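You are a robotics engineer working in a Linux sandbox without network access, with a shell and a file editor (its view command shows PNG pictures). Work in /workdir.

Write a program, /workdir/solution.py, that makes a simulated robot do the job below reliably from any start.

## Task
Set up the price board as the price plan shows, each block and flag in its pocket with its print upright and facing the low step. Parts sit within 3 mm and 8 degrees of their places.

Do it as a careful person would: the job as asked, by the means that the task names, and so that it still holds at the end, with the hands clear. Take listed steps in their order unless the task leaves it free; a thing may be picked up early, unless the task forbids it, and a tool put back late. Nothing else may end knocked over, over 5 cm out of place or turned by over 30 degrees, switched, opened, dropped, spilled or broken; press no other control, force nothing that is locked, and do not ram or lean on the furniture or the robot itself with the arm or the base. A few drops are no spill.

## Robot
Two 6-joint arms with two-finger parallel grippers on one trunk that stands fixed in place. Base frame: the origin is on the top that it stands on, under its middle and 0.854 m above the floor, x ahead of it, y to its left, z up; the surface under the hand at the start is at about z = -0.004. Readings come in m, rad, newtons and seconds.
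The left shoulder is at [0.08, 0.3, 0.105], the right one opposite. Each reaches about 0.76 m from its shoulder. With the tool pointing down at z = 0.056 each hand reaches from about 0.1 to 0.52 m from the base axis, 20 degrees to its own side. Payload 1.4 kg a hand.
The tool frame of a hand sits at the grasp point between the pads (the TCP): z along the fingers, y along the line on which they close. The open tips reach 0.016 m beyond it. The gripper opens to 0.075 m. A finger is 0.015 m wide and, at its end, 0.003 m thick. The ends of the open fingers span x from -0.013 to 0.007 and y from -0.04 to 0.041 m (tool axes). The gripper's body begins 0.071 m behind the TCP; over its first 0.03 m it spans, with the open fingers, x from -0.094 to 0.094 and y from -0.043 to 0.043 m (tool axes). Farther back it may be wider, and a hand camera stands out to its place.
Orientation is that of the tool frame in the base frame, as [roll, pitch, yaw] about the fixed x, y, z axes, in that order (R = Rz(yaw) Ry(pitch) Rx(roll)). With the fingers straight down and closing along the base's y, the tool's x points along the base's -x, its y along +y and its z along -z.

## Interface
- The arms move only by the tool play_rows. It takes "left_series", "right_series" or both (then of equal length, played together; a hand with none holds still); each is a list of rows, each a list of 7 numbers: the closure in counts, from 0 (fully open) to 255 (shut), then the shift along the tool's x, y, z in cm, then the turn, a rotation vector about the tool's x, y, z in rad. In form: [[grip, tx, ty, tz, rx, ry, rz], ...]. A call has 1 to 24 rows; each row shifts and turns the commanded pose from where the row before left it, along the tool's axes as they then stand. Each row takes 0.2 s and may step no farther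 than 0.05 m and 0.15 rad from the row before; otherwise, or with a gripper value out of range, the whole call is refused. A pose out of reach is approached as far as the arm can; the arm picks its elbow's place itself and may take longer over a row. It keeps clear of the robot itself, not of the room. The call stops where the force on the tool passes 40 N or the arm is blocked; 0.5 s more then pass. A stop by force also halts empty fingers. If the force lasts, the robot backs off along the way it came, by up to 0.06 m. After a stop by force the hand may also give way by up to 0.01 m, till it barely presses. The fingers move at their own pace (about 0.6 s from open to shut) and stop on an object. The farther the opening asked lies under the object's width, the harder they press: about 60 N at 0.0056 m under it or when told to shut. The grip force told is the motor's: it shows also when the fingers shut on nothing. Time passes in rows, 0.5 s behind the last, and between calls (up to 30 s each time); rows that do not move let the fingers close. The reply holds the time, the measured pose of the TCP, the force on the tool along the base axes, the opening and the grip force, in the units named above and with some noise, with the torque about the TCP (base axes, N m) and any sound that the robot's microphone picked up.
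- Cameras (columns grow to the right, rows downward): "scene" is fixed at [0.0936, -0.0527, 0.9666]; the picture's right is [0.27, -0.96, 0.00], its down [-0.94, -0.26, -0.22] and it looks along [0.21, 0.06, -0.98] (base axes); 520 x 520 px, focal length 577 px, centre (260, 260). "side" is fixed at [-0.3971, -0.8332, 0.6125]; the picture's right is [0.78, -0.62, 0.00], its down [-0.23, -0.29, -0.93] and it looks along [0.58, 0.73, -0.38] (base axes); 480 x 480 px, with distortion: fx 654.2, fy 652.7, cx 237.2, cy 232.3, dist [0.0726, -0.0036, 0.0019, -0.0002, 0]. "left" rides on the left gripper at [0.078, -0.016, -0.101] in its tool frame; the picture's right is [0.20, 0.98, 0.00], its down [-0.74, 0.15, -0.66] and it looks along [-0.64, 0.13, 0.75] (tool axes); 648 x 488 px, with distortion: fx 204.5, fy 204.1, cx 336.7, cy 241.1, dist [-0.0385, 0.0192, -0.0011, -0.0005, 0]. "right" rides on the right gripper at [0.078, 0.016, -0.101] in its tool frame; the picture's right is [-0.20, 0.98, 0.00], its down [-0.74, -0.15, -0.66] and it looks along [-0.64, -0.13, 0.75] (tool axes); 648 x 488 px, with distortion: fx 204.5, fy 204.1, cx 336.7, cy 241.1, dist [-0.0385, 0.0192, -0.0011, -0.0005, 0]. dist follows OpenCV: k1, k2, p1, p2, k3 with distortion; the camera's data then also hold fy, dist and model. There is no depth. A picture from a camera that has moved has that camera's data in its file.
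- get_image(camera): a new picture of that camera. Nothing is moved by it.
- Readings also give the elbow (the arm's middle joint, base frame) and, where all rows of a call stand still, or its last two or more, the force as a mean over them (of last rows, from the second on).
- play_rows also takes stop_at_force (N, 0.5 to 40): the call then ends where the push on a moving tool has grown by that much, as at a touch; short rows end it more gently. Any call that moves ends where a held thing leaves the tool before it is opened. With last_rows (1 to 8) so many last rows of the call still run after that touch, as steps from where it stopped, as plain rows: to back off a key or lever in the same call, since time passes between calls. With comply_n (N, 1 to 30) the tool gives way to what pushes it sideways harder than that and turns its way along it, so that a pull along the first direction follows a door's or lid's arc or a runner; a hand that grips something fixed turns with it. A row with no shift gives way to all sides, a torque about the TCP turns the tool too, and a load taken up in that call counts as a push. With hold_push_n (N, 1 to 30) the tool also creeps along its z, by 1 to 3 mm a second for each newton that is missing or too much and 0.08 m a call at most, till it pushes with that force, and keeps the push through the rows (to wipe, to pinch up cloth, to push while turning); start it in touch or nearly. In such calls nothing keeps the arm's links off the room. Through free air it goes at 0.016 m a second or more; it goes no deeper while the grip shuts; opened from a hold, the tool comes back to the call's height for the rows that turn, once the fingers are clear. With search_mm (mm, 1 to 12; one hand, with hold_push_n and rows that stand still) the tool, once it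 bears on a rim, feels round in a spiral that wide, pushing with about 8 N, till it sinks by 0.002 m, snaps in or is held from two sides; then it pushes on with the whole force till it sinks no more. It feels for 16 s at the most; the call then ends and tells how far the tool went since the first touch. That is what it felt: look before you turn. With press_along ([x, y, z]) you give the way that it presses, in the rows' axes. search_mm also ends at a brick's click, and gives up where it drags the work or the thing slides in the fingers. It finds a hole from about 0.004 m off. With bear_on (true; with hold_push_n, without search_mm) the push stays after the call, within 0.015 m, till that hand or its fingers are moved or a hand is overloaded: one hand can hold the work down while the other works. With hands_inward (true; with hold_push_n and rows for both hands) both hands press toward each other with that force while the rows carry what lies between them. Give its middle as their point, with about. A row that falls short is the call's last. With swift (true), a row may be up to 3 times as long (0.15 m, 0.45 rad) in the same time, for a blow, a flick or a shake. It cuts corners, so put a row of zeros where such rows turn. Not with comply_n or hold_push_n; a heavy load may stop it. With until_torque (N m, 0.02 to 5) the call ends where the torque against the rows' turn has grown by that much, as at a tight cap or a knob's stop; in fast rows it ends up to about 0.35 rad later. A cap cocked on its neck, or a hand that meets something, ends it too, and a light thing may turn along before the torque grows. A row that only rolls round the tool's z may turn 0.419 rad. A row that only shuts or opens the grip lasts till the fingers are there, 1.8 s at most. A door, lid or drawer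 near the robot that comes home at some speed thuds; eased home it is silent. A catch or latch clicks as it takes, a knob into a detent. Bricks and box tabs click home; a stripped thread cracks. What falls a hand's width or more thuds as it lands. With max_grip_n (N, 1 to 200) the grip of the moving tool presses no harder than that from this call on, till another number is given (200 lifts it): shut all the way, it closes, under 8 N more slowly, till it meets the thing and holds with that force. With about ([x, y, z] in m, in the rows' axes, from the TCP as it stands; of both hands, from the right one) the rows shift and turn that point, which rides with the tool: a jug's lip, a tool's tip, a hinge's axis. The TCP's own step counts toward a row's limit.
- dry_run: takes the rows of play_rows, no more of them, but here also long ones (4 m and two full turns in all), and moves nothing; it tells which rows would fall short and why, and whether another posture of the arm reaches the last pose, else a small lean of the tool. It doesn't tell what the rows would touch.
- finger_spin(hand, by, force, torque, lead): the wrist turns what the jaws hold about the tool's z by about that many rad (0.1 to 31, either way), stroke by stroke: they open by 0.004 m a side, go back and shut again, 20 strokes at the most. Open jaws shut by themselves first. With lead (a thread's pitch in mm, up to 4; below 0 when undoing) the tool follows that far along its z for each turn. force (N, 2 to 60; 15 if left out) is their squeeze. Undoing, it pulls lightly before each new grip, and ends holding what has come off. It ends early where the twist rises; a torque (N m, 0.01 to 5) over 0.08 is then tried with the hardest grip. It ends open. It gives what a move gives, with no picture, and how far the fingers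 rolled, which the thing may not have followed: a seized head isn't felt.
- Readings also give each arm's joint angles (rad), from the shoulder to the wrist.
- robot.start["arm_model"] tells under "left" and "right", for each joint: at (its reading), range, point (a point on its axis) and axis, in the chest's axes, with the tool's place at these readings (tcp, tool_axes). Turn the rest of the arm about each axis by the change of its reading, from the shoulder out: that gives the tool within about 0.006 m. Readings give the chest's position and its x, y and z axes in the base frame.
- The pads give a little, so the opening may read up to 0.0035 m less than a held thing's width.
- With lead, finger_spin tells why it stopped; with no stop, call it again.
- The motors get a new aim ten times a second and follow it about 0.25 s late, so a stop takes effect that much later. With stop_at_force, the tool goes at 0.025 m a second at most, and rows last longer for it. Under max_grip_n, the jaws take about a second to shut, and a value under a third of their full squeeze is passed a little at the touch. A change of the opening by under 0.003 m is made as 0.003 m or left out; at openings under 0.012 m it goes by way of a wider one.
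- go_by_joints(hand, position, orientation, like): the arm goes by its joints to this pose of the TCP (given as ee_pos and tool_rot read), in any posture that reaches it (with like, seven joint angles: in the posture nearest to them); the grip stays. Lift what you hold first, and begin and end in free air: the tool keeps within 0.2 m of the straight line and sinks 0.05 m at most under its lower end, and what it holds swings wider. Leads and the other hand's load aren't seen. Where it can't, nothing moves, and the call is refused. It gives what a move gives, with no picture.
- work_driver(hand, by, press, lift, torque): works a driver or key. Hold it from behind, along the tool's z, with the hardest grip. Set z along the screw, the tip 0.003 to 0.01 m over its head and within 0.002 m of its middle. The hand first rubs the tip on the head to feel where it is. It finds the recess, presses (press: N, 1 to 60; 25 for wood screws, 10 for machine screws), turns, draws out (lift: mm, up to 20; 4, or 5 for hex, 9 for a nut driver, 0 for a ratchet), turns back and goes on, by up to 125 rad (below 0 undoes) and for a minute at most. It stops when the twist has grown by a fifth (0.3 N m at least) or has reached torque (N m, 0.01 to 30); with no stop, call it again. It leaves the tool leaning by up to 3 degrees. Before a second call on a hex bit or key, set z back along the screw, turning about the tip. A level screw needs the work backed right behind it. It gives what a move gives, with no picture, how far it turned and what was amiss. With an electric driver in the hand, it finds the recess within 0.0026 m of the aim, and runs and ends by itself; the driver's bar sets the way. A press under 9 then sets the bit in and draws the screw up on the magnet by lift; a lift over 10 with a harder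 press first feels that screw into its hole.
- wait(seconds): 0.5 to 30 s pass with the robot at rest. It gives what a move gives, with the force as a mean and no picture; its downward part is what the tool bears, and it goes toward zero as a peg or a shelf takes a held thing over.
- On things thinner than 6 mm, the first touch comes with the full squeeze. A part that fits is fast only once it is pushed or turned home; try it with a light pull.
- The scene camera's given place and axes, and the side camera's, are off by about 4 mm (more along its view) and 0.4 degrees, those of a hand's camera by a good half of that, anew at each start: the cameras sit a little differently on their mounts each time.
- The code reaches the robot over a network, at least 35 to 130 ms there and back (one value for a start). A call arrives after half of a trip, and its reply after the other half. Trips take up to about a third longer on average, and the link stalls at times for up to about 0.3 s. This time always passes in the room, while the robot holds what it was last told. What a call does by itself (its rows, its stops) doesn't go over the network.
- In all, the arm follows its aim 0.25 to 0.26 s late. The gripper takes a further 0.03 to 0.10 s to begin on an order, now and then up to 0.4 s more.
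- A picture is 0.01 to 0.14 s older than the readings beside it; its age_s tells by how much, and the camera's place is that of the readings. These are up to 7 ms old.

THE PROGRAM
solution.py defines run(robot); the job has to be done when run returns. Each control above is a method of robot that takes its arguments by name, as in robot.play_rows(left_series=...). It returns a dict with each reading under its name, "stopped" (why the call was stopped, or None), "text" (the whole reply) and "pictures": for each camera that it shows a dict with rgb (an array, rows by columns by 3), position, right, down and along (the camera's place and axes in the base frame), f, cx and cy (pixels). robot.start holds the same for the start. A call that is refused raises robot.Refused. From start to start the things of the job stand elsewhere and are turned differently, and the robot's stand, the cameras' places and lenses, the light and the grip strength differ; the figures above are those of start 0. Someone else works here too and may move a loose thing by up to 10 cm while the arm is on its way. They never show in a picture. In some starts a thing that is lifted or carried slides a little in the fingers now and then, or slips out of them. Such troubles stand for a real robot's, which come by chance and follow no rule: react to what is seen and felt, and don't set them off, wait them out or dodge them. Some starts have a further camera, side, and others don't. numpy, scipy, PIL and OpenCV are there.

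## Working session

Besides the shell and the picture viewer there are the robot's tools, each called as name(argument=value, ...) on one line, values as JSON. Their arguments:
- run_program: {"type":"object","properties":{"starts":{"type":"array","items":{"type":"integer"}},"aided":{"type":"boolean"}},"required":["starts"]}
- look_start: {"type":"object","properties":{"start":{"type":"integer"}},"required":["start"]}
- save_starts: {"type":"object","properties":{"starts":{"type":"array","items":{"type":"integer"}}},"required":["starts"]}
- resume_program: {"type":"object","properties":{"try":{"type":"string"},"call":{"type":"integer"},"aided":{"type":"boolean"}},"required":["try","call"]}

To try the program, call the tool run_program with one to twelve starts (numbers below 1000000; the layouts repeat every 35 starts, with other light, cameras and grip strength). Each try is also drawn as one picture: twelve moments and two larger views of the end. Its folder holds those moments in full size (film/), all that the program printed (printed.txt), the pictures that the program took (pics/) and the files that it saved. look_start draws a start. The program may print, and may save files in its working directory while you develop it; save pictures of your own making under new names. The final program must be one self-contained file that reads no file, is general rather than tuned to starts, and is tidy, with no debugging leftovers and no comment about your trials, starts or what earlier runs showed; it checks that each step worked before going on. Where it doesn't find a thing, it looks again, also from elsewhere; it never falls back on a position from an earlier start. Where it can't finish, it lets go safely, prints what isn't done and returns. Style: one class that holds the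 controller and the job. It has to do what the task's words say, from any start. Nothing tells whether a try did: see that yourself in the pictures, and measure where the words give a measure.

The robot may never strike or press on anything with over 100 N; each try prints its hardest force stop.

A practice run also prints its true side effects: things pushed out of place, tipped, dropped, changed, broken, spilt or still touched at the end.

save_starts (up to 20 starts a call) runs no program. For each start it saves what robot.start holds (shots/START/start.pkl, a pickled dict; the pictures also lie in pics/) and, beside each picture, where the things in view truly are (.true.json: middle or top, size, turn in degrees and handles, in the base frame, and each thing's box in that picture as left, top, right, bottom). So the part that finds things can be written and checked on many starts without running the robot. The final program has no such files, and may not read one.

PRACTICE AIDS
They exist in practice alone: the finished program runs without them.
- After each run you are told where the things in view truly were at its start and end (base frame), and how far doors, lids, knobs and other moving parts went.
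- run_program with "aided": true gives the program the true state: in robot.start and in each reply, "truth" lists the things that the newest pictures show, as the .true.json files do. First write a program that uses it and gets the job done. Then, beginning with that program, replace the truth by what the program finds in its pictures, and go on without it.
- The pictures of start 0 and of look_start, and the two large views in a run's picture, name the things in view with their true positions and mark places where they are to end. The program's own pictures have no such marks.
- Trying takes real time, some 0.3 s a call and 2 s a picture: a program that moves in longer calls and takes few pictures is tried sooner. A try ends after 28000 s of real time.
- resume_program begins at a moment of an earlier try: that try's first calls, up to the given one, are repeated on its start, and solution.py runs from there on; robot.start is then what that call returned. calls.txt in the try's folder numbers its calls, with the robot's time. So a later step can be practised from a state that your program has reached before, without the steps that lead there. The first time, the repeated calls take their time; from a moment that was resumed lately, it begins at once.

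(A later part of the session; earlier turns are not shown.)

```bash
cd /workdir && ls && wc -l src/*.py && cat build.sh && cat src/a_head.py src/b_const.py src/c_geom.py
```

```text
__pycache__
build.sh
exp
pics
runs
shots
solution.py
src
start0
tmp
   21 src/a_head.py
   46 src/b_const.py
  368 src/c_geom.py
  503 src/d_see.py
  162 src/e_move.py
   65 src/f_plan.py
  125 src/g_handle.py
  173 src/h_job.py
    4 src/y_run.py
   70 src/z_dev.py
 1537 total
#!/bin/bash
# usage: build.sh [exp file]  -> dev build ; no arg -> final build
cd /workdir
if [ -n "$1" ]; then cat src/[a-x]_*.py src/z_dev.py $1 | sed 's/print("miss"/note("miss"/' > solution.py; else cat src/[a-y]_*.py > solution.py; fi
python3 -m py_compile solution.py && wc -l solution.py
"""Sets up the price board as the price plan shows.

Lengths are in mm and angles in degrees. The world frame lies in the middle of the tray's floor:
x to the right, y away from the robot, z up. A part's frame has x along its print, its printed
front toward -y and its top toward +z. Poses are 4 x 4 matrices.

Each picture is placed in the world by fitting the edges of the tray and the board to it.
That tells where a hand truly is, whatever its motors read. Parts, loose or held, are fitted
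the same way and told apart by comparing their print with the plan's.
"""
import itertools
from types import SimpleNamespace as Record

import cv2
import numpy as np
from numpy.linalg import inv, norm
from scipy.sparse.csgraph import shortest_path
from scipy.spatial import ConvexHull
from scipy.spatial.distance import cdist
from scipy.spatial.transform import Rotation

# The tray, the board and the parts.
TRAY = np.array([500.0, 330.0])
TRAY_RIM, TABLE = 4.5, -6.0  # heights over the tray's floor
TRAY_HEIGHT = 6.0  # of its floor in the base frame, roughly
BOARD = np.array([212.0, 176.0])
STEPS = [(-64, 48, 18), (-16, 48, 26), (32, 48, 34), (72, 32, 42)]  # middle, depth, height
POCKETS = ([("name", -66, step) for step in (2, 1, 0)]  # kind, x, step; in the order of work
           + [("number", x, step) for x in (18, 50, 82) for step in (2, 1, 0)]
           + [("flag", x, 3) for x in (-50, 50)])
POCKET_PLAY = 1.6
POCKET_DEPTH = {"number": 8.0, "name": 8.0, "flag": 12.0}
TOLERANCE = (3.0, 6.0)  # of a seated part's place and turn
SIZES = {"number": (22, 26, 26), "name": (60, 26, 26), "flag": (40, 12, 38)}
# Where a plan's tile is printed on its part: middle, upward direction and width.
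PRINTS = {"number": [((0, 0, 13), (0, 1, 0), 18.9), ((0, -13, 3.8), (0, 0, 1), 14.6)],
          "name": [((0, 0, 13), (0, 1, 0), 57.6), ((0, -13, 4.2), (0, 0, 1), 55.0)],
          "flag": [((0, -6, 6.3), (0, 0, 1), 43.0)]}
TILES = {"number": (33, 41), "name": (84, 41), "flag": (58, 32)}  # their sizes on the plan
PLAN_FOOT, PLAN_LEAN = 178.0, 26.0  # the plan leans back from behind the tray
# Kept clear beside the tray, by middle and size: the scale's pan and front, and the goods.
KEEP_OUT = [((-420, 195, 50), (320, 290, 106)), ((-420, 15, 38), (320, 80, 84)),
            ((420, 0, 5), (320, 400, 24))]

# Colours: hue, its spread, least and most saturation, least brightness.
COLOURS = {
    "any": (0, 360, -1.0, 2.0, 20), "green": (140, 35, 0.14, 1.0, 8),
    "wood": (24, 14, 0.2, 0.88, 15), "cream": (48, 19, 0.08, 0.6, 22),
    "blue": (217, 22, 0.5, 1.0, 20), "red": (359, 12, 0.6, 1.0, 25),
    "orange": (23, 11, 0.81, 1.0, 35), "yellow": (50, 12, 0.66, 1.0, 35),
    "pink": (330, 20, 0.25, 1.0, 35)}
KINDS = {"blue": "name", "red": "name", "orange": "name", "yellow": "flag", "pink": "flag",
         "cream": "number"}

# The hand in the tool frame. For a finger, y counts outward from its pad.
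FINGER_OUTLINE = np.array([(7, 21.2, -45), (7, 7.1, -11), (7, 2.5, 15.2), (7, 0, 15.2),
                           (-5.3, 0, 15.2), (-22, 0, -5), (-41, 1.7, -25)])
FINGER_SECTIONS = np.array([[(7, 0, 15.2), (7, 2.5, 15.2), (-5.3, 0, 15.2), (-5.3, 2.5, 15.2)],
                            [(7, 0, -11), (7, 7.1, -11), (-27.5, 0, -11), (-27.5, 5, -11)],
                            [(8, 3, -60), (8, 26, -60), (-88, 3, -60), (-88, 15, -60)]])
PINCH = 13.5  # how far beyond the TCP a block's middle is held
HAND_BALLS = np.array([(x, y, -80, 22) for x in (-78, -45, -12) for y in (-30, 0, 30)]
                      + [(-45, 0, z, 38) for z in (-115, -150, -185)] + [(35, 0, -118, 20)])
FULL_OPENING = 75.0

REST = np.array([233.0, 400.0, 150.0])  # where the left hand waits, in the base frame
LEVEL_SPREAD = (3, 3, 1e-3, 1e-3, 1e-3, 8)  # how far a fit may move a part that lies flat

def among(thing, things):
    return any(thing is other for other in things)


def posed(axes, place=(0, 0, 0)):
    """The pose with these axes (columns) and this origin, or a stack of such poses."""
    pose = np.zeros(np.shape(axes)[:-2] + (4, 4))
    pose[..., :3, :3], pose[..., :3, 3], pose[..., 3, 3] = axes, place, 1
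    return pose


def frame(place=(0, 0, 0), turn=(0, 0, 0)):
    """The pose with this origin and rotation vector."""
    return posed(Rotation.from_rotvec(turn, degrees=True).as_matrix(), place)


def moved(pose, points):
    return np.asarray(points, float) @ pose[:3, :3].T + pose[:3, 3]


def nudged(pose, change):
    """The pose shifted along the outer axes and turned about its own origin."""
    turn = frame(turn=change[..., 3:])[..., :3, :3]
    return posed(turn @ pose[..., :3, :3], pose[..., :3, 3] + change[..., :3])


def change_between(start, end):
    """The change by which nudged leads from one pose to the other."""
    turn = Rotation.from_matrix(end[:3, :3] @ start[:3, :3].T).as_rotvec(degrees=True)
    return np.r_[end[:3, 3] - start[:3, 3], turn]


def apart(start, end):
    """The distance and the angle between two poses."""
    change = change_between(start, end)
    return norm(change[:3]), norm(change[3:])


def within(start, end, distance, angle):
    return bool(np.all(np.less(apart(start, end), (distance, angle))))


def raised(pose, height):
    return frame((0, 0, height)) @ pose


def corners(pose, size):
    return moved(pose, np.array(list(itertools.product((-0.5, 0.5), repeat=3))) * size)


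def foot(pose, size):
    """The height of a box's lowest corner."""
    return corners(pose, size)[:, 2].min()


def with_foot(pose, size, height):
    return raised(pose, height - foot(pose, size))


def levelled(pose):
    """The pose turned as little as possible to have one axis upright."""
    axis = pose[:3, np.abs(pose[2, :3]).argmax()]
    turn, _ = Rotation.align_vectors([(0, 0, np.sign(axis[2]))], [axis])
    return posed(turn.as_matrix() @ pose[:3, :3], pose[:3, 3])


def solid(points):
    """The planes that bound the convex hull of the points."""
    return np.unique(ConvexHull(points).equations.round(5), axis=0)


def box_solid(pose, size):
    return np.c_[np.r_[np.eye(3), -np.eye(3)], -np.r_[size, size] / 2] @ inv(pose)


def distance_to_box(points, pose, size):
    """Negative inside the box."""
    over = np.abs(moved(inv(pose), points)) - np.asarray(size) / 2
    return norm(np.maximum(over, 0), axis=-1) + np.minimum(over.max(-1), 0)


def hidden(points, eye, solids):
    """Which of the points lie behind one of the convex solids, seen from the eye."""
    covered = np.zeros(points.shape[:-1], bool)
    for planes in solids:
        rate = (points - eye) @ planes[:, :3].T + 1e-9
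        crossing = -(planes[:, :3] @ eye + planes[:, 3]) / rate
        enter = np.where(rate < 0, crossing, 0).max(-1)
        leave = np.where(rate > 0, crossing, 1).min(-1)
        covered |= np.maximum(enter, 0) < np.minimum(leave, 0.997) - 0.002
    return covered


def pixels(view, points, camera=None):
    """Where points fall in a picture; camera stands in for the picture's own pose."""
    local = moved(inv(view.pose if camera is None else camera), points)
    depth = np.maximum(local[..., 2], 0.2 * norm(local, axis=-1) + 1e-6)
    x, y = local[..., 0] / depth, local[..., 1] / depth
    k1, k2, p1, p2, k3 = view.dist
    r2 = x * x + y * y
    gain = 1 + r2 * (k1 + r2 * (k2 + r2 * k3))
    bent = np.stack([x * gain + 2 * p1 * x * y + p2 * (r2 + 2 * x * x),
                     y * gain + p1 * (r2 + 2 * y * y) + 2 * p2 * x * y], -1)
    bent = np.where((r2 < 5)[..., None], bent, 2 * np.stack([x, y], -1))
    return bent * np.diag(view.lens)[:2] + view.lens[:2, 2]


def on_level(view, spots, height):
    """The points at this height that these pixels show."""
    flat = cv2.undistortPoints(np.reshape(spots, (-1, 1, 2)).astype(float), view.lens, view.dist)[:, 0]
    rays = np.c_[flat, np.ones(len(flat))] @ view.pose[:3, :3].T
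    return view.pose[:3, 3] + rays * (height - view.pose[2, 3]) / np.minimum(rays[:, 2:], -1e-3)


def in_picture(view, spots, margin=3):
    return ((spots > margin) & (spots < np.array(view.rgb.shape[1::-1]) - 1 - margin)).all(-1)


def sample(view, spots):
    """The colours at a two-dimensional array of pixels."""
    colours = cv2.remap(view.rgb, spots.astype(np.float32), None, cv2.INTER_CUBIC,
                        borderMode=cv2.BORDER_REPLICATE)
    return np.maximum(colours, 0)


def likeness(rgb, colour):
    """How well each pixel fits a named colour, from 0 to 1."""
    hue, spread, least, most, dimmest = COLOURS[colour]
    h, s, v = cv2.split(cv2.cvtColor(np.ascontiguousarray(rgb, np.float32), cv2.COLOR_RGB2HSV))
    off = np.abs((h - hue + 180) % 360 - 180)
    margins = [(spread - off) / 6, (s - least) / 0.08, (most + 0.04 - s) / 0.08, 2 * (v / dimmest - 1)]
    return np.clip(np.min(margins, 0) + 0.5, 0, 1)


def make_view(picture):
    """A picture without its colour cast, with its lens and its given pose in the base frame."""
    rgb = picture["rgb"].astype(np.float32)
    some = rgb[::4, ::4].reshape(-1, 3)
    some = some[(some.min(1) > 50) & (some.max(1) < 245)]
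    shades = some / some.mean(1, keepdims=True)
    cast = np.ones(3, np.float32)
    for width in (0.25, 0.15, 0.1):
        grey = shades[np.ptp(shades / cast, axis=1) < width]
        if len(grey) > 100:
            cast = np.median(grey, 0)
    axes = Rotation.from_matrix(np.array([picture[k] for k in ("right", "down", "along")]).T)
    lens = np.array([[picture["f"], 0, picture["cx"]],
                     [0, picture.get("fy", picture["f"]), picture["cy"]], [0, 0, 1.0]])
    given = posed(axes.as_matrix(), 1000 * np.asarray(picture["position"]))
    return Record(rgb=rgb / cast, lens=lens, dist=np.array(picture.get("dist", np.zeros(5)), float),
                  given=given, pose=given, solids=[], found=[])


def edge(start, end, inner, colour, beyond, pitch):
    """Points along a straight edge with the colour on the side of the point inner.

    beyond tells what is on its other side: a colour, "other", "maybe other", "darker" or "same".
    """
    start, end = np.asarray(start, float), np.asarray(end, float)
    length = norm(end - start)
    along = (end - start) / length
    points = start + np.linspace(2, length - 2, max(int(length / pitch), 2))[:, None] * along
    return [(point, along, inner, colour, beyond) for point in points]


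def box_edges(pose, size, eye, colour, beyond="other", pitch=2.0, creases=False):
    """The outline of a box as seen from the eye, and if asked the edges within it."""
    half = np.asarray(size) / 2
    local_eye = moved(inv(pose), eye)
    found = []
    for axis, side_a, side_b in itertools.product(range(3), (-1, 1), (-1, 1)):
        a, b = (axis + 1) % 3, (axis + 2) % 3
        faces = int(side_a * local_eye[a] > half[a]) + int(side_b * local_eye[b] > half[b])
        if faces == 1 or (faces == 2 and creases):
            ends = np.zeros((2, 3))
            ends[:, axis], ends[:, a], ends[:, b] = (-1, 1), side_a, side_b
            found += edge(*moved(pose, ends * half), pose[:3, 3], colour,
                          beyond if faces == 1 else "same", pitch)
    return found


def find_edges(view, camera, edges, solids, reach):
    """Seeks each edge point that is in sight up to reach pixels across its edge."""
    points, along, inner, colours, beyond = (np.array(column) for column in zip(*edges))
    spots = pixels(view, points, camera)
    keep = in_picture(view, spots, 5) & ~hidden(points, camera[:3, 3], solids)
    if not keep.any():
        return None
    points, spots, colours, beyond = points[keep], spots[keep], colours[keep], beyond[keep]
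    along = along[keep]
    normal = (pixels(view, points + along, camera) - spots)[:, ::-1] * (1, -1)
    scale = norm(normal, axis=1) + 1e-9
    normal /= scale[:, None]
    inward = pixels(view, points + 0.01 * (inner[keep] - points), camera) - spots
    normal *= -np.sign((normal * inward).sum(1, keepdims=True))

    pad = 4
    steps = np.arange(-int(2 * reach) - pad, int(2 * reach) + pad + 1) / 2
    lines = spots[:, None] + steps[None, :, None] * normal[:, None]
    sideways = (normal[:, ::-1] * (1, -1))[:, None]
    profile = sum(sample(view, lines + k * sideways) for k in (-1, 0, 1)) / 3
    slope = norm(np.gradient(cv2.GaussianBlur(profile, (5, 1), 1.0), axis=1), axis=2)
    near, far = profile[:, :-2 * pad], profile[:, 2 * pad:]
    before, peak, after = (slope[:, pad + k:len(steps) - pad + k] for k in (-1, 0, 1))
    score = np.zeros(peak.shape)
    for colour, other in set(zip(colours, beyond)):
        rows = (colours == colour) & (beyond == other)
        if other == "darker":
            fits = np.clip(4 * (0.85 - far[rows].max(2) / (near[rows].max(2) + 1)), 0, 1)
        elif other in ("other", "maybe other"):
            fits = 1 - (1 if other == "other" else 0.8) * likeness(far[rows], colour)
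        else:
            fits = likeness(far[rows], colour if other == "same" else other)
        score[rows] = likeness(near[rows], colour) * fits
    score *= (peak >= before) & (peak > after) & in_picture(view, lines[:, pad:-pad])
    score *= np.clip(peak / (1.5 + 0.04 * near.max(2)) - 0.3, 0, 1)
    best = np.argmax(score * np.exp(-0.7 * (steps[pad:-pad] / reach) ** 2), 1)
    at = np.arange(len(best)), best
    bend = np.minimum(before[at] - 2 * peak[at] + after[at], -1e-6)
    offset = steps[pad + best] + 0.25 * np.clip((before[at] - after[at]) / bend, -1, 1)
    length = np.minimum(scale, 1.2)
    return Record(points=points, normal=normal, weight=length * np.sqrt(score[at]) * (score[at] > 0.1),
                  spots=spots + offset[:, None] * normal, outline=length * (beyond != "same"))


def fit_edges(view, camera_at, model, spread, reaches):
    """Finds the six numbers for which a model's edges lie on those of the picture.

    camera_at(numbers) is the camera's pose in the model's frame, and model(camera, reach) gives
    the edges and the solids that may hide them. The numbers are expected within spread of zero.
    Also returns the share of the outline in sight that was found, and its count of points.
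    """
    numbers, prior = np.zeros(6), np.diag(1 / np.square(spread))
    for reach in reaches:
        camera = camera_at(numbers)
        found = find_edges(view, camera, *model(camera, reach), reach)
        if found is None:
            return numbers, 0.0, 0

        def misses(guess):
            return ((pixels(view, found.points, camera_at(guess)) - found.spots) * found.normal).sum(1)

        start, first = numbers, misses(numbers)
        slopes = np.stack([(misses(numbers + 0.01 * unit) - first) / 0.01 for unit in np.eye(6)], 1)
        for scale in np.geomspace(reach / 2, max(reach / 8, 0.35), 6):
            miss = first + slopes @ (numbers - start)
            weight = found.weight / (1 + (miss / scale) ** 2) ** 1.5 / max(scale, 0.7) ** 2
            weighted = slopes.T * weight
            numbers = numbers - np.linalg.solve(weighted @ slopes + prior, weighted @ miss + prior @ numbers)
    match = (found.weight > 0) / (1 + misses(numbers) ** 4)
    return numbers, float(match @ found.outline / max(found.outline.sum(), 1)), np.count_nonzero(found.outline)


def ink_of(grey, blur, seen=True):
    """How far each pixel's brightness lies from that around it, as a share of it."""
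    weight = np.ones_like(grey) * seen
    around, total = (cv2.GaussianBlur(image, (0, 0), blur) for image in (grey * weight, weight))
    return weight * ((grey + 3) / (around / (total + 1e-6) + 3) - 1)


def correlation(a, b):
    a, b = a - a.mean(), b - b.mean()
    return float((a * b).sum() / (norm(a) * norm(b) + 1e-9))


def blobs(mask, least_area):
    """The outlines of the patches of a mask, the largest first."""
    outlines, tree = cv2.findContours(mask.astype(np.uint8), cv2.RETR_CCOMP, cv2.CHAIN_APPROX_SIMPLE)
    outer = [line for k, line in enumerate(outlines) if tree[0, k, 3] < 0]
    return sorted((line for line in outer if cv2.contourArea(line) >= least_area),
                  key=cv2.contourArea, reverse=True)


def rectangle_pose(points, height):
    """The level pose of the smallest rectangle round the points, x along its long side."""
    middle, (a, b), angle = cv2.minAreaRect(points[:, :2].astype(np.float32))
    return frame((*middle, height), (0, 0, angle if a > b else angle + 90))


def arm_angles(arm, tools):
    """The joint angles (rad) for a stack of tool poses in the base frame, and the wrist's axis."""
    wrist = tools[:, :3, 3] + tools[:, :3, :3] @ arm.wrist - arm.foot
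    heading = np.arctan2(wrist[:, 1], wrist[:, 0])
    out = np.c_[np.cos(heading), np.sin(heading), 0 * heading]
    across = np.cross((0, 0, 1), out)
    sideways = (tools[:, :3, 2] * across).sum(1)
    link = tools[:, :3, 2] - across * sideways[:, None]
    link /= norm(link, axis=1, keepdims=True) + 1e-9
    axis = np.cross(link, across)
    upper, fore, short = arm.links
    joint = wrist - short * link
    ahead, up = (joint * out).sum(1) - arm.shoulder[0], joint[:, 2] - arm.shoulder[1]
    bend = np.arccos(np.clip((ahead ** 2 + up ** 2 - upper ** 2 - fore ** 2) / (2 * upper * fore), -1, 1))
    rise = np.arctan2(up, ahead) + np.arctan2(fore * np.sin(bend), upper + fore * np.cos(bend))
    pitch = np.arctan2((link * out).sum(1), -link[:, 2])
    roll = np.arctan2(-(tools[:, :3, 1] * axis).sum(1), -(tools[:, :3, 0] * axis).sum(1))
    angles = np.c_[heading, -rise, bend, rise - bend - pitch, np.arcsin(np.clip(sideways, -1, 1)), roll]
    return angles * arm.signs + arm.zeros, axis


def make_arm(start, name):
    """An arm's measures, from the robot's description of it."""
    model, joints = start["arm_model"][name], [0, 1, 3, 4, 5, 6]
    points = 1000 * (np.array(model["point"])[joints] + start["chest position"])
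    axes = np.array(model["axis"])[joints]
    tool = posed(np.transpose(model["tool_axes"]), 1000 * np.add(model["tcp"], start["chest position"]))
    wrist = points[5] + axes[5] * ((points[4] - points[5]) @ axes[5])
    shoulder = points[1] - points[0]
    arm = Record(foot=points[0], shoulder=(norm(shoulder[:2]), shoulder[2]),
                 links=norm(np.diff([*points[1:4], wrist], axis=0), axis=1),
                 wrist=moved(inv(tool), wrist), limits=np.array(model["range"])[joints],
                 signs=np.sign([axes[0, 2], 1, 1, 1, axes[4, 0], axes[5, 2]]), zeros=0)
    arm.zeros = np.array(model["at"])[joints] - arm_angles(arm, tool[None])[0][0]
    arm.limits[2, 0] = arm.zeros[2] + 0.25  # the elbow stays bent
    return arm


def quarter_turns():
    """The 24 poses into which a box can be turned by right angles, the unturned one first."""
    turns = Rotation.create_group("O")
    return posed(turns.as_matrix().round()[np.argsort(turns.magnitude(), kind="stable")])


def grasp_choices(size):
    """Tool poses in a part's frame, with the width that each closes on and what it costs."""
    spins = frame(turn=np.outer(np.arange(0, 360, 5), (0, 1, 0)))
    sides = frame(turn=[(0, 0, 0), (0, 0, 180), (0, 0, 90), (0, 0, -90), (90, 0, 0), (-90, 0, 0)])
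    turns = np.tile((sides[:, None] @ spins).reshape(-1, 4, 4), (2, 1, 1))
    shallow = np.repeat((0, 1), len(turns) // 2)
    surface = (np.divide(size, 2) / (np.abs(turns[:, :3, 2]) + 1e-9)).min(1)
    back = PINCH + np.maximum(surface - 13, 0) + 2.5 * shallow
    widths = np.abs(turns[:, :3, 1]) @ size
    return Record(tools=turns @ posed(np.tile(np.eye(3), (len(turns), 1, 1)), np.outer(back, (0, 0, -1))),
                  widths=widths, costs=0.1 * shallow + 0.02 * np.maximum(widths - 30, 0))


def finger_points():
    """Points on the outer face and the edges of a finger."""
    shares = np.linspace(0, 1, 4)[:, None, None]
    sections = np.concatenate([a + shares * (b - a) for a, b in zip(FINGER_SECTIONS, FINGER_SECTIONS[1:])])
    face = sections[:, 1] + shares * (sections[:, 3] - sections[:, 1])
    return np.unique(np.r_[face.reshape(-1, 3), sections[:, 2]], axis=0)


def drift_terms(poses):
    """How twelve errors of an arm's stand and tool show at each pose, and a key to its nearness."""
    axes, places = poses[:, :3, :3], poses[:, :3, 3]
    terms = np.zeros((len(poses), 6, 12))
    terms[:, :, :6] = np.diag([6, 6, 6, 1, 1, 1])
    terms[:, :3, 3:6] = np.radians(np.cross(places[:, None], np.eye(3)))
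    terms[:, :3, 6:9], terms[:, 3:, 9:] = 8 * axes, 3 * axes
    return terms, np.c_[places / 200, axes.reshape(-1, 9) / 1.5]


def nearness(keys, others):
    distance = np.sqrt(3) * cdist(keys, others)
    return (1 + distance) * np.exp(-distance)


SHEET = frame((0, PLAN_FOOT, 0), (90 - PLAN_LEAN, 0, 0))
PIVOT = frame((0, 0, 2 * PINCH))  # about where a held part's foot is, in the tool frame
TURNS = quarter_turns()
SPINS = frame(turn=np.outer(range(0, 360, 45), (0, 0, 1)))
SLIDES = np.array(list(itertools.product(np.arange(-12, 13, 1.5), [0], (-4, 0, 4, 8), [0], range(-30, 31, 15), [0])))
LATTICE = np.array(list(itertools.product(np.linspace(-0.5, 0.5, 5), repeat=3)))
GRASPS = {kind: grasp_choices(size) for kind, size in SIZES.items()}
FINGER_POINTS = finger_points()
```

```bash
cd /workdir && cat src/d_see.py
```

```text
class PriceBoardJob:
    """The controller of both arms and the job."""

    def __init__(self, robot):
        self.robot = robot
        self.reading = robot.start
        self.base = np.eye(4)  # the robot's base frame in the world
        self.scene_camera = None
        self.tray = np.eye(4)
        self.board = None
        self.pockets = []
        self.tiles = []  # all that has been read on the plan
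        self.labels = []  # the distinct ones among them
        self.parts = []
        self.hands = [self.make_hand("left", 1), self.make_hand("right", -1)]

    def make_hand(self, name, side):
        hand = Record(name=name, side=side, arm=make_arm(self.reading, name), opening=FULL_OPENING,
                      part=None, hold=None, sightings=[], drift=None, mount_shifts=[], setbacks=[],
                      parked=False)
        hand.aim = self.motor_pose(hand)
        hand.view = make_view(self.reading["pictures"][name])
        hand.mount = hand.given_mount = inv(hand.aim) @ hand.view.given
        self.fit_mount(hand, hand.view)
        return hand

    # ---- What is where ----

    def step_boxes(self, board):
        return [(board @ frame((0, y, top / 2)), (BOARD[0], depth, top)) for y, depth, top in STEPS]

    def standing(self, but=None):
        """The parts that no hand holds."""
        held = [hand.part for hand in self.hands] + [but]
        return [part for part in self.parts if not among(part, held)]

    def solids(self, view, but=None):
        """All that may hide something in a picture."""
        boxes = self.step_boxes(self.board) + [(p.pose, p.size) for p in self.parts if p is not but]
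        boxes.append((frame(KEEP_OUT[0][0]), KEEP_OUT[0][1]))
        return view.solids + [box_solid(*box) for box in boxes]

    def hand_solids(self, hand, tool):
        """The fingers and the gripper's body, a little enlarged."""
        sections = FINGER_SECTIONS + (0, self.width(hand) / 2, 0)
        pieces = [sections[k:k + 2].reshape(-1, 1, 3) * (1, side, 1) + corners(np.eye(4), (3, grow, 3))
                  + (0, side * 0.8, 0) for side in (-1, 1) for k, grow in ((0, 1.0), (1, 4.0))]
        return ([solid(piece.reshape(-1, 3)) @ inv(tool) for piece in pieces]
                + [box_solid(tool @ frame((-42, 0, -150)), (104, 130, 184))])

    def ground(self, place):
        """The height of the table, tray or step at a place."""
        x, y, _ = moved(inv(self.board), place)
        for middle, depth, top in STEPS:
            if abs(x) <= BOARD[0] / 2 and abs(y - middle) <= depth / 2:
                return top
        return 0.0 if (np.abs(place[:2]) < TRAY / 2).all() else TABLE

    def seat(self, pocket):
        """The pose of a part that sits in the pocket."""
        y, _, top = STEPS[pocket.step]
        return self.board @ frame((pocket.x, y, top - POCKET_DEPTH[pocket.kind] + SIZES[pocket.kind][2] / 2))

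    def sits_in(self, part, pocket):
        return part.label is pocket.label and within(self.seat(pocket), part.pose, *TOLERANCE)

    def open_pockets(self):
        return [pocket for pocket in self.pockets
                if not any(self.sits_in(part, pocket) for part in self.standing())]

    def loose_parts(self):
        return [part for part in self.standing()
                if not any(self.sits_in(part, pocket) for pocket in self.pockets)]

    # ---- Placing pictures in the world ----

    def tray_edges(self, eye, fine):
        found = []
        for axis, side in itertools.product((0, 1), (-1, 1)):
            ends = np.full((2, 3), TRAY_RIM)
            ends[:, axis], ends[:, 1 - axis] = side * TRAY[axis] / 2, np.array([-0.5, 0.5]) * TRAY[1 - axis]
            if side * eye[axis] < TRAY[axis] / 2 or not fine:
                found += edge(*moved(self.tray, ends), np.array([0, 0, TRAY_RIM]), "green", "other", 6)
        return found

    def board_edges(self, board, eye, fine):
        """The board's outline, and for a fine fit the pockets' rims that hide their walls."""
        eye = moved(inv(board), eye)
        found = [(point, along, *rest) for box in self.step_boxes(np.eye(4))
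                 for point, along, *rest in box_edges(*box, eye, "wood", "other" if fine else "green", 4)
                 if (np.abs(point[:2]) > BOARD / 2 - 0.1).any() and abs(along[2]) < 0.5]
        for kind, x, step in POCKETS if fine else ():
            half = np.diag(np.add(SIZES[kind], POCKET_PLAY) / 2)
            for axis, side in itertools.product((0, 1), (-1, 1)):
                middle = (x, STEPS[step][0], STEPS[step][2]) + side * half[axis]
                if side * (eye - middle)[axis] > 0:
                    found += edge(middle - half[1 - axis], middle + half[1 - axis],
                                  middle + side * half[axis], "wood", "darker", 3)
        return [(moved(board, point), board[:3, :3] @ along, moved(board, inner), *rest)
                for point, along, inner, *rest in found]

    def landmarks(self, view, camera, reach):
        """The edges by which a picture is placed, and what may hide them."""
        eye, fine = camera[:3, 3], reach < 8
        edges = self.tray_edges(eye, fine) + self.board_edges(self.board, eye, fine)
        for part in self.standing():
            if reach < 16 and norm(part.pose[:3, 3] - eye) < 300:
                edges += box_edges(part.pose, part.size, eye, part.colour, "maybe other", 6)
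        return edges, self.solids(view)

    def picture(self, camera):
        return make_view(self.robot.get_image(camera=camera)["pictures"][camera])

    def find_tray(self, view):
        """Sets the world frame on the tray that the scene camera shows."""
        green = cv2.medianBlur((likeness(view.rgb, "green") > 0.5).astype(np.uint8), 5)
        for outline in blobs(green, 3000):
            tray = rectangle_pose(on_level(view, outline, TRAY_HEIGHT), TRAY_HEIGHT)
            if tray[0, 1] < 0:
                tray = tray @ frame(turn=(0, 0, 180))
            change, share, _ = fit_edges(
                view, lambda c: inv(nudged(tray, c)) @ view.given,
                lambda camera, _: (self.tray_edges(camera[:3, 3], False), []),
                (20, 20, 6, 0.1, 0.1, 5), (12, 8, 8))
            if share > 0.3:
                self.base = inv(nudged(tray, change))
                self.scene_camera = view.pose = self.base @ view.given
                return True
        return False

    def fit_board(self, view, board, reaches):
        """The board's pose on the tray near a guess, and how well it fits."""
        def model(camera, reach):
            others = view.solids + [box_solid(part.pose, part.size) for part in self.parts]
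            return (self.board_edges(np.eye(4), camera[:3, 3], reach < 8),
                    [box_solid(*box) for box in self.step_boxes(np.eye(4))] + [s @ board for s in others])

        change, share, count = fit_edges(view, lambda c: inv(nudged(board, c)) @ view.pose, model,
                                         (10, 10, 1e-4, 1e-4, 1e-4, 5), reaches)
        return nudged(board, change), share, count

    def find_board(self, view):
        fits = []
        wood = (likeness(view.rgb, "wood") > 0.5) & self.tray_mask(view, 0)
        for outline in blobs(cv2.medianBlur(wood.astype(np.uint8), 3), 1500):
            guess = rectangle_pose(on_level(view, outline, STEPS[1][2]), 0)
            fits += [self.fit_board(view, guess @ frame(turn=(0, 0, turn)), (8, 4, 2, 2)) for turn in (0, 180)]
        board, share, _ = max(fits, key=lambda fit: fit[1], default=(None, 0, 0))
        if share > 0.4:
            self.board = board
        return share > 0.4

    def tray_mask(self, view, margin):
        """The pixels that show the tray, seen from not too flat an angle."""
        rows, columns = view.rgb.shape[:2]
        grid = np.stack(np.meshgrid(np.arange(0, columns, 4), np.arange(0, rows, 4)), -1) + 1.5
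        points, eye = on_level(view, grid, 20), view.pose[:3, 3]
        inside = (np.abs(points[:, :2]) < TRAY / 2 + margin).all(1) & (points[:, 1] < PLAN_FOOT)
        inside &= norm(points - eye, axis=1) < 2.2 * (eye[2] - 20)
        return np.kron(inside.reshape(grid.shape[:2]), np.ones((4, 4), bool))[:rows, :columns]

    def fit_mount(self, hand, view):
        """Learns where a hand's camera truly sits from the outline of the open fingers."""
        edges = []
        for side in (-1, 1):
            line = (FINGER_OUTLINE + (0, self.width(hand) / 2, 0)) * (1, side, 1)
            core = np.array([3, side * (self.width(hand) / 2 + 3), -10])
            for start, end in zip(line, line[1:]):
                edges += edge(start, end, start + end - core, "any", "darker", 1.5)
        change, share, _ = fit_edges(view, lambda c: nudged(hand.given_mount, c), lambda *_: (edges, []),
                                     (3, 3, 3, 0.01, 0.01, 0.01), (10, 5, 3, 2))
        if share > 0.7:
            hand.mount_shifts.append(change[:3])
            hand.mount = frame(np.median(hand.mount_shifts, 0)) @ hand.given_mount

    def locate(self, hand, view):
        """Places a hand's picture in the world and learns the hand's true pose from it."""
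        guess = self.tool(hand)
        own = self.hand_solids(hand, np.eye(4))

        def model(camera, reach):
            self.set_view(hand, view, camera, own)
            return self.landmarks(view, camera, reach)

        wide = (8, 8, 8, 3, 3, 3), (28, 14, 7, 4, 2)
        searches = [(guess, (4, 4, 4, 1.5, 1.5, 1.5), (10, 5, 3, 2)), (guess, *wide)]
        searches += [(nudged(guess, 3 * side * unit), *wide) for unit in np.eye(6)[3:] for side in (-1, 1)]
        tool, best = guess, 0.4
        for k, (start, spread, reaches) in enumerate(searches):
            change, share, count = fit_edges(view, lambda c: nudged(start, c) @ hand.mount, model, spread, reaches)
            if share > best and count > 60:
                tool, best = nudged(start, change), share
            if best > 0.72 - 0.06 * k and tool is not guess:
                break
        view.share, view.count = best, count
        self.set_view(hand, view, tool @ hand.mount, own)
        if tool is not guess:
            self.learn_drift(hand, tool)
        return tool is not guess

    def set_view(self, hand, view, camera, own_solids):
        view.pose, view.tool = camera, camera @ inv(hand.mount)
        view.solids = [planes @ inv(view.tool) for planes in own_solids]
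        if hand.part:
            hand.part.pose = view.tool @ hand.hold

    # ---- Reading the plan ----

    def read_plan(self, view):
        """Reads the plan's tiles in a picture; once all are known, assigns them to the pockets."""
        up, across = np.mgrid[340:-30:-1.0, -300:300:1.0]
        points = moved(SHEET, np.stack([across, up, 0 * up], -1))
        spots = pixels(view, points)
        seen = in_picture(view, spots, 0) & ~hidden(points, view.pose[:3, 3], view.solids)
        flat = np.maximum(sample(view, spots), 1) * seen[..., None]
        self.tiles += [tile for colour in KINDS for tile in self.find_tiles(flat, spots, colour)]
        best = []
        for tile in sorted(self.tiles, key=lambda tile: tile.flaw):
            if all(np.hypot(tile.x - other.x, tile.y - other.y) > 22 for other in best):
                best.append(tile)
        names, numbers, flags = (sorted((tile for tile in best if KINDS[tile.colour] == kind),
                                        key=lambda tile: tile.x) for kind in ("name", "number", "flag"))
        columns = [names, numbers[:3], numbers[3:6], numbers[6:]]
        ordered = [tile for column in columns for tile in sorted(column, key=lambda tile: tile.y)] + flags
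        if [KINDS[tile.colour] for tile in ordered] != [kind for kind, _, _ in POCKETS]:
            return False
        for tile, (kind, x, step) in zip(ordered, POCKETS):
            label = next((known for known in self.labels if known.colour == tile.colour
                          and self.match(known.ink, tile.ink, 2) > 0.93), tile)
            if label is tile:
                self.labels.append(tile)
            self.pockets.append(Record(kind=kind, x=x, step=step, label=label, tries=0))
        return True

    def find_tiles(self, flat, spots, colour):
        """The printed rectangles of one colour on the plan's brown ground, with their print."""
        smooth = cv2.GaussianBlur(flat, (0, 0), 1)
        brown = likeness(smooth, "wood") > 0.3
        brown &= smooth.max(2) < 1.35 * np.median(np.append(smooth.max(2)[brown], 0))
        mask = (likeness(smooth, colour) > 0.5) & ~brown
        if colour == "cream":
            mask = smooth.min(2) > 0.55 * cv2.dilate(smooth.min(2), np.ones((21, 21)))
        tiles, size = [], np.array(TILES[KINDS[colour]])
        wide, high = 2 * (SIZES[KINDS[colour]][0] * size / size[0]).round().astype(int)
        for outline in blobs(mask, 600):
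            (x, y), (a, b), angle = box = cv2.minAreaRect(outline)
            quad = np.array(sorted(cv2.boxPoints(box), key=lambda p: np.arctan2(p[1] - y, p[0] - x)))
            misfit = np.abs(norm(quad[[1, 3]] - quad[0], axis=1) / size - 1).max()
            ring = cv2.boxPoints(((x, y), (a + 12, b + 12), angle)).astype(np.int32)
            ring = cv2.polylines(np.zeros(mask.shape, np.uint8), [ring], True, 1) > 0
            if misfit > 0.2 or cv2.contourArea(cv2.convexHull(outline)) < 0.87 * a * b or brown[ring].mean() < 0.3:
                continue
            square = np.float32([(0, 0), (wide, 0), (wide, high), (0, high)]) - 0.5
            tile = cv2.warpPerspective(flat, cv2.getPerspectiveTransform(quad, square), (wide, high))
            inner = tile[4:-4, 4:-4].mean(2)
            ink = ink_of(np.pad(inner, 8, constant_values=np.median(inner)), 8)
            scale = norm(spots[int(y), int(x)] - [spots[int(y) - 1, int(x)], spots[int(y), int(x) - 1]], -2)
            if ink.std() > 0.04 and np.mean(tile > 0) > 0.97 and (likeness(tile, colour) > 0.3).mean() > 0.35:
                tiles.append(Record(colour=colour, x=x, y=y, ink=ink, flaw=misfit + 0.05 / scale))
        return tiles

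    @staticmethod
    def match(ink, other, blur):
        """The best correlation of two prints under small shifts."""
        ink, other = (cv2.GaussianBlur(image, (0, 0), blur) for image in (ink, other))
        room = cv2.copyMakeBorder(ink, 8, 8, 4, 4, cv2.BORDER_REPLICATE)
        return float(cv2.matchTemplate(room, other[:len(room)], cv2.TM_CCOEFF_NORMED).max())

    # ---- Finding and recognising parts ----

    def fit_part(self, view, part, guess, spread, reaches, axes=np.eye(4)):
        """A part's pose near a guess, the share of its outline found, and the length in sight.

        The spread counts along the given axes.
        """
        others = [planes @ guess for planes in self.solids(view, but=part)]
        local = inv(axes) @ guess

        def model(camera, reach):
            creases = reach < 3 and norm(camera[:3, 3]) < 300
            return box_edges(np.eye(4), part.size, camera[:3, 3], part.colour, "maybe other", 1.5, creases), others

        change, share, count = fit_edges(view, lambda c: inv(axes @ nudged(local, c)) @ view.pose,
                                         model, spread, reaches)
        return Record(pose=axes @ nudged(local, change), share=share, length=1.5 * count)

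    def scale_at(self, view, place):
        """Pixels per mm."""
        return view.lens[0, 0] / norm(place - view.pose[:3, 3])

    def print_votes(self, view, part, pose, labels, solids):
        """How strongly a picture speaks for each label if the part has this pose."""
        votes, eye = np.zeros(len(labels)), view.pose[:3, 3]
        for middle, up, width in PRINTS[part.kind]:
            face = pose @ posed(np.array([(1, 0, 0), up, np.cross((1, 0, 0), up)]).T, middle)
            facing = face[:3, 2] @ (eye - face[:3, 3]) / norm(eye - face[:3, 3])
            if facing < 0.2:
                continue
            wide = min(width, part.size[0] - 3) / 2
            high = min(part.size @ up / 2 - np.dot(middle, up) - 1.5, 11 if part.kind == "number" else 7)
            y, x = np.mgrid[high:-high - 0.1:-1.0, -wide:wide + 0.1:1.0]
            points = moved(face, np.stack([x, y, 0 * x], -1))
            spots = pixels(view, points)
            seen = in_picture(view, spots) & ~hidden(points, eye, solids)
            if seen.mean() < 0.5:
                continue
            ink = cv2.GaussianBlur(ink_of(sample(view, spots).mean(2), 4 * width / part.size[0], seen), (0, 0), 0.6)[seen]
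            scale = min(self.scale_at(view, face[:3, 3]), 1.3)
            for k, label in enumerate(labels):
                rows, columns = label.ink.shape
                best = 0
                for dx, dy in itertools.product((-0.7, 0, 0.7), repeat=2):
                    at = np.stack([x + dx, dy - y], -1) * 2 * part.size[0] / width + (columns / 2, rows / 2)
                    wanted = cv2.remap(label.ink, np.float32(at - 0.5), None, cv2.INTER_LINEAR)
                    best = max(best, correlation(ink, wanted[seen]))
                votes[k] += facing * seen.mean() * scale ** 2 * ((best * min(ink.std() / 0.12, 1)) ** 2 - 0.25)
        return votes

    def read_print(self, view, part):
        """Adds what a picture shows to the votes on a part's label and on how it is turned."""
        labels = [label for label in self.labels if label.colour == part.colour]
        turns = [turn for turn in TURNS if np.abs(np.abs(turn[:3, :3]) @ part.size - part.size).max() <= 4]
        box = part.pose @ inv(part.turn)
        probes = np.r_[corners(box, part.size), corners(box, part.size / 2)]
        solids = [s for s in self.solids(view, but=part) if hidden(probes, view.pose[:3, 3], [s]).any()]
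        part.votes = part.votes + np.array([self.print_votes(view, part, box @ turn, labels, solids + view.solids)
                                            for turn in turns])
        squareness = np.array([np.trace((inv(self.board) @ box @ turn)[:3, :3]) for turn in turns])
        ranking = part.votes + 0.01 * squareness[:, None]
        turn, label = np.unravel_index(ranking.argmax(), ranking.shape)
        part.turn, part.label = turns[turn], labels[label]
        part.pose = with_foot(box @ part.turn, part.size, foot(part.pose, part.size))
        part.certainty = np.diff(np.sort(ranking, None)[-2:])[0]

    def resting(self, pose, size):
        """The pose lowered or raised so that the box stands on what is under its middle."""
        return with_foot(pose, size, self.ground(pose[:3, 3]))

    def settled(self, pose, size):
        """The pose set square into a pocket or laid flat on the ground, if it is nearly so."""
        seat = min(map(self.seat, self.pockets), key=lambda seat: norm((seat - pose)[:3, 3]))
        choices = [seat @ TURNS[(seat @ TURNS * pose)[:, :3, :3].sum((1, 2)).argmax()],
                   self.resting(levelled(pose), size)]
        return next((choice for choice in choices if within(choice, pose, 4.5, 6.5)), pose)

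    def outline_guesses(self, view, mask, outline, size):
        """Poses of a resting box whose outline suits a patch of colour, the best first."""
        middle = outline.reshape(-1, 2).mean(0)
        place = on_level(view, middle, 13)[0]
        for _ in range(2):
            place = on_level(view, middle, self.ground(place) + 13)[0]
        pad = int(norm(size) * self.scale_at(view, place)) + 6
        left, top, wide, high = cv2.boundingRect(outline)
        patch = np.pad(mask.astype(np.float32), pad)[top:top + high + 2 * pad, left:left + wide + 2 * pad]
        guesses = []
        for tip, yaw in itertools.product(((0, 0, 0), (90, 0, 0), (0, 90, 0)), range(0, 180, 15)):
            pose = self.resting(frame(place, (0, 0, yaw)) @ frame(turn=tip), size)
            hull = cv2.convexHull((pixels(view, corners(pose, size)) - pixels(view, pose[:3, 3]) + pad).astype(np.float32))
            shape = cv2.fillConvexPoly(np.zeros((2 * pad + 1,) * 2, np.float32), hull.round().astype(np.int32), 1)
            ring = cv2.dilate(shape, np.ones((5, 5))) - shape
            _, score, _, at = cv2.minMaxLoc(cv2.matchTemplate(patch, shape / shape.sum() - 0.5 * ring / max(ring.sum(), 1), cv2.TM_CCORR))
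            pose[:3, 3] = on_level(view, np.add(at, (left, top)), pose[2, 3])[0]
            guesses.append((score, self.resting(pose, size)))
        return [pose for score, pose in sorted(guesses, key=lambda guess: -guess[0]) if score > 0.4]

    def coverage(self, view, part, colour):
        """The share of a part that is in sight, and the share of that which shows this colour."""
        points = moved(part.pose, 0.8 * LATTICE * part.size)
        spots = pixels(view, points)
        seen = in_picture(view, spots) & ~hidden(points, view.pose[:3, 3], self.solids(view, but=part))
        shown = likeness(sample(view, spots[None]), colour)[0] > 0.3
        return seen.mean(), (shown & seen).sum() / max(seen.sum(), 1)

    def merit(self, view, part, fit):
        """How well a fit explains a picture, by the part's outline and its print."""
        if part.certainty < 0.1:
            return fit.share
        return fit.share + self.print_votes(view, part, fit.pose, [part.label], view.solids)[0]

    def refit(self, view, part):
        """Fits a part where it is thought to be, tilting it only if need be; gives the share found."""
        reach = 1 + 3 * self.scale_at(view, part.pose[:3, 3])
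        fit = self.fit_part(view, part, self.settled(part.pose, part.size), LEVEL_SPREAD, (reach, 3, 2))
        if fit.length < 50:
            return 0.0
        if fit.share < 0.8 and reach > 3.5:
            free = self.fit_part(view, part, part.pose, (4, 4, 3, 10, 10, 10), (3 * reach, 2 * reach, reach, 3, 2))
            if free.share > 0.7 and self.merit(view, part, free) > self.merit(view, part, fit) + 0.15:
                fit = self.fit_part(view, part, self.settled(free.pose, part.size), LEVEL_SPREAD, (3, 2))
        if fit.share > 0.55:
            part.pose = fit.pose
        return fit.share

    def review(self, view):
        """Brings the known parts in a picture up to date and forgets those that are gone."""
        for part in self.standing():
            seen, present = self.coverage(view, part, part.colour)
            if seen < 0.5:
                continue
            if self.scale_at(view, part.pose[:3, 3]) < 0.75:
                if present < 0.25 and self.coverage(view, part, "green")[1] > 0.5:
                    self.forget(part)
                continue
            share = self.refit(view, part) if present > 0.25 else 0
            if share > 0.55:
                view.found.append(part)
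                if part.certainty < 0.6:
                    self.read_print(view, part)
            elif self.print_votes(view, part, part.pose, [part.label], self.solids(view, but=part))[0] > 0.12:
                view.found.append(part)
            elif present <= 0.25 or (share < 0.3 and seen > 0.9):
                self.forget(part)

    def forget(self, part):
        self.parts = [other for other in self.parts if other is not part]

    def discover(self, view, colour, margin=0):
        """Adds the parts of a colour that a picture shows and that are not known yet."""
        kind = KINDS[colour]
        size = np.array(SIZES[kind], float)
        mask = np.uint8((likeness(view.rgb, colour) > 0.5) & (view.rgb.max(2) > 40) & self.tray_mask(view, margin))
        scale = view.lens[0, 0] / view.pose[2, 3]
        mask = cv2.morphologyEx(cv2.medianBlur(mask, 3), cv2.MORPH_CLOSE, np.ones((2 * int(2 * scale) + 3,) * 2))

        def erase(known):
            hull = cv2.convexHull(pixels(view, corners(known.pose, known.size + 4)).astype(np.float32))
            cv2.fillConvexPoly(mask, hull.round().astype(np.int32), 0)

        for known in self.parts:
            erase(known)
        waiting = blobs(mask, 200 * scale ** 2)
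        while waiting:
            outline = waiting.pop(0)
            part = Record(kind=kind, colour=colour, size=size, turn=np.eye(4), votes=0, label=None,
                          certainty=0, examined=False)
            fits = [self.fit_part(view, part, guess, LEVEL_SPREAD, (5 * scale + 1, 3, 2))
                    for guess in self.outline_guesses(view, mask, outline, size)[:6]]
            for seat in (self.seat(pocket) for pocket in self.open_pockets() if pocket.kind == kind):
                if cv2.pointPolygonTest(cv2.convexHull(outline), pixels(view, seat[:3, 3]).tolist(), True) > -3:
                    fits.append(self.fit_part(view, part, seat, LEVEL_SPREAD, (3, 2)))
                    fits[-1].share += 0.1
            if not fits:
                continue
            part.pose = max(fits, key=lambda fit: fit.share).pose
            part.share = self.refit(view, part)
            enough = 0.85 if self.ground(part.pose[:3, 3]) < 0 else 0.65
            if part.share > enough and self.coverage(view, part, colour)[1] > 0.45:
                self.read_print(view, part)
                self.refit(view, part)
                self.parts.append(part)
                erase(part)
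                waiting = blobs(mask, 200 * scale ** 2)

    def track_board(self, view):
        """Follows the board, what stands on it, and the tray; tells whether the board is in sight."""
        board, share, count = self.fit_board(view, self.board, (3, 2))
        if share * count > 100:
            for part in self.standing():
                if self.ground(part.pose[:3, 3]) > 0:
                    part.pose = board @ inv(self.board) @ part.pose
            self.board = board
            model = self.tray_edges(view.pose[:3, 3], True), self.solids(view)
            change, _, _ = fit_edges(view, lambda c: frame(-c[:3]) @ view.pose, lambda *_: model,
                                     (2, 2, 1e-4, 1, 1, 1), (6, 3))
            self.tray = nudged(self.tray, change / 2)
        return share > 0.3 and share * count > 40

    def fit_hold(self, hand, view):
        """Finds how the held part lies in the fingers, seeking farther if it seems to have slid."""
        part, narrow, wide = hand.part, (1.5, 0.4, 1.5, 0.3, 3, 0.3), (6, 0.4, 6, 0.3, 15, 0.3)
        fit = self.fit_part(view, part, view.tool @ hand.hold, narrow, (5, 3, 2), view.tool)
        merit = self.merit(view, part, fit)
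        if min(fit.share, merit) < 0.8 and merit < 1.3:
            poses = view.tool @ nudged(hand.hold, SLIDES)
            votes = [self.print_votes(view, part, pose, [part.label], [])[0] for pose in poses]
            coarse = (SLIDES % (7.5, 1, 8, 1, 30, 1) == 0).all(1) & (np.count_nonzero(SLIDES, axis=1) < 2)
            others = [self.fit_part(view, part, pose, wide, (12, 6, 3, 2), view.tool) for pose in poses[coarse]]
            others += [self.fit_part(view, part, pose, wide, (5, 3, 2), view.tool) for pose in poses[np.argsort(votes)[-4:]]]
            other = max(others, key=lambda other: self.merit(view, part, other))
            if self.merit(view, part, other) > merit + 0.15:
                fit = other
        view.hold_share = fit.share
        if fit.share > 0.5:
            part.pose, hand.hold = fit.pose, inv(view.tool) @ fit.pose

    def survey(self, view, margin=0):
        self.review(view)
        for colour in KINDS:
            self.discover(view, colour, margin)

    def look(self, hand, margin=0):
        """Takes a hand's picture and learns from it where the hand and the things are."""
        view = self.picture(hand.name)
        if not hand.part and len(hand.mount_shifts) < 7:
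            self.fit_mount(hand, view)
        view.placed = self.locate(hand, view)
        if hand.part:
            self.fit_hold(hand, view)
        view.shows_board = view.placed and self.track_board(view)
        if view.placed and (self.pockets or self.read_plan(view)):
            self.survey(view, margin)
        return view
```

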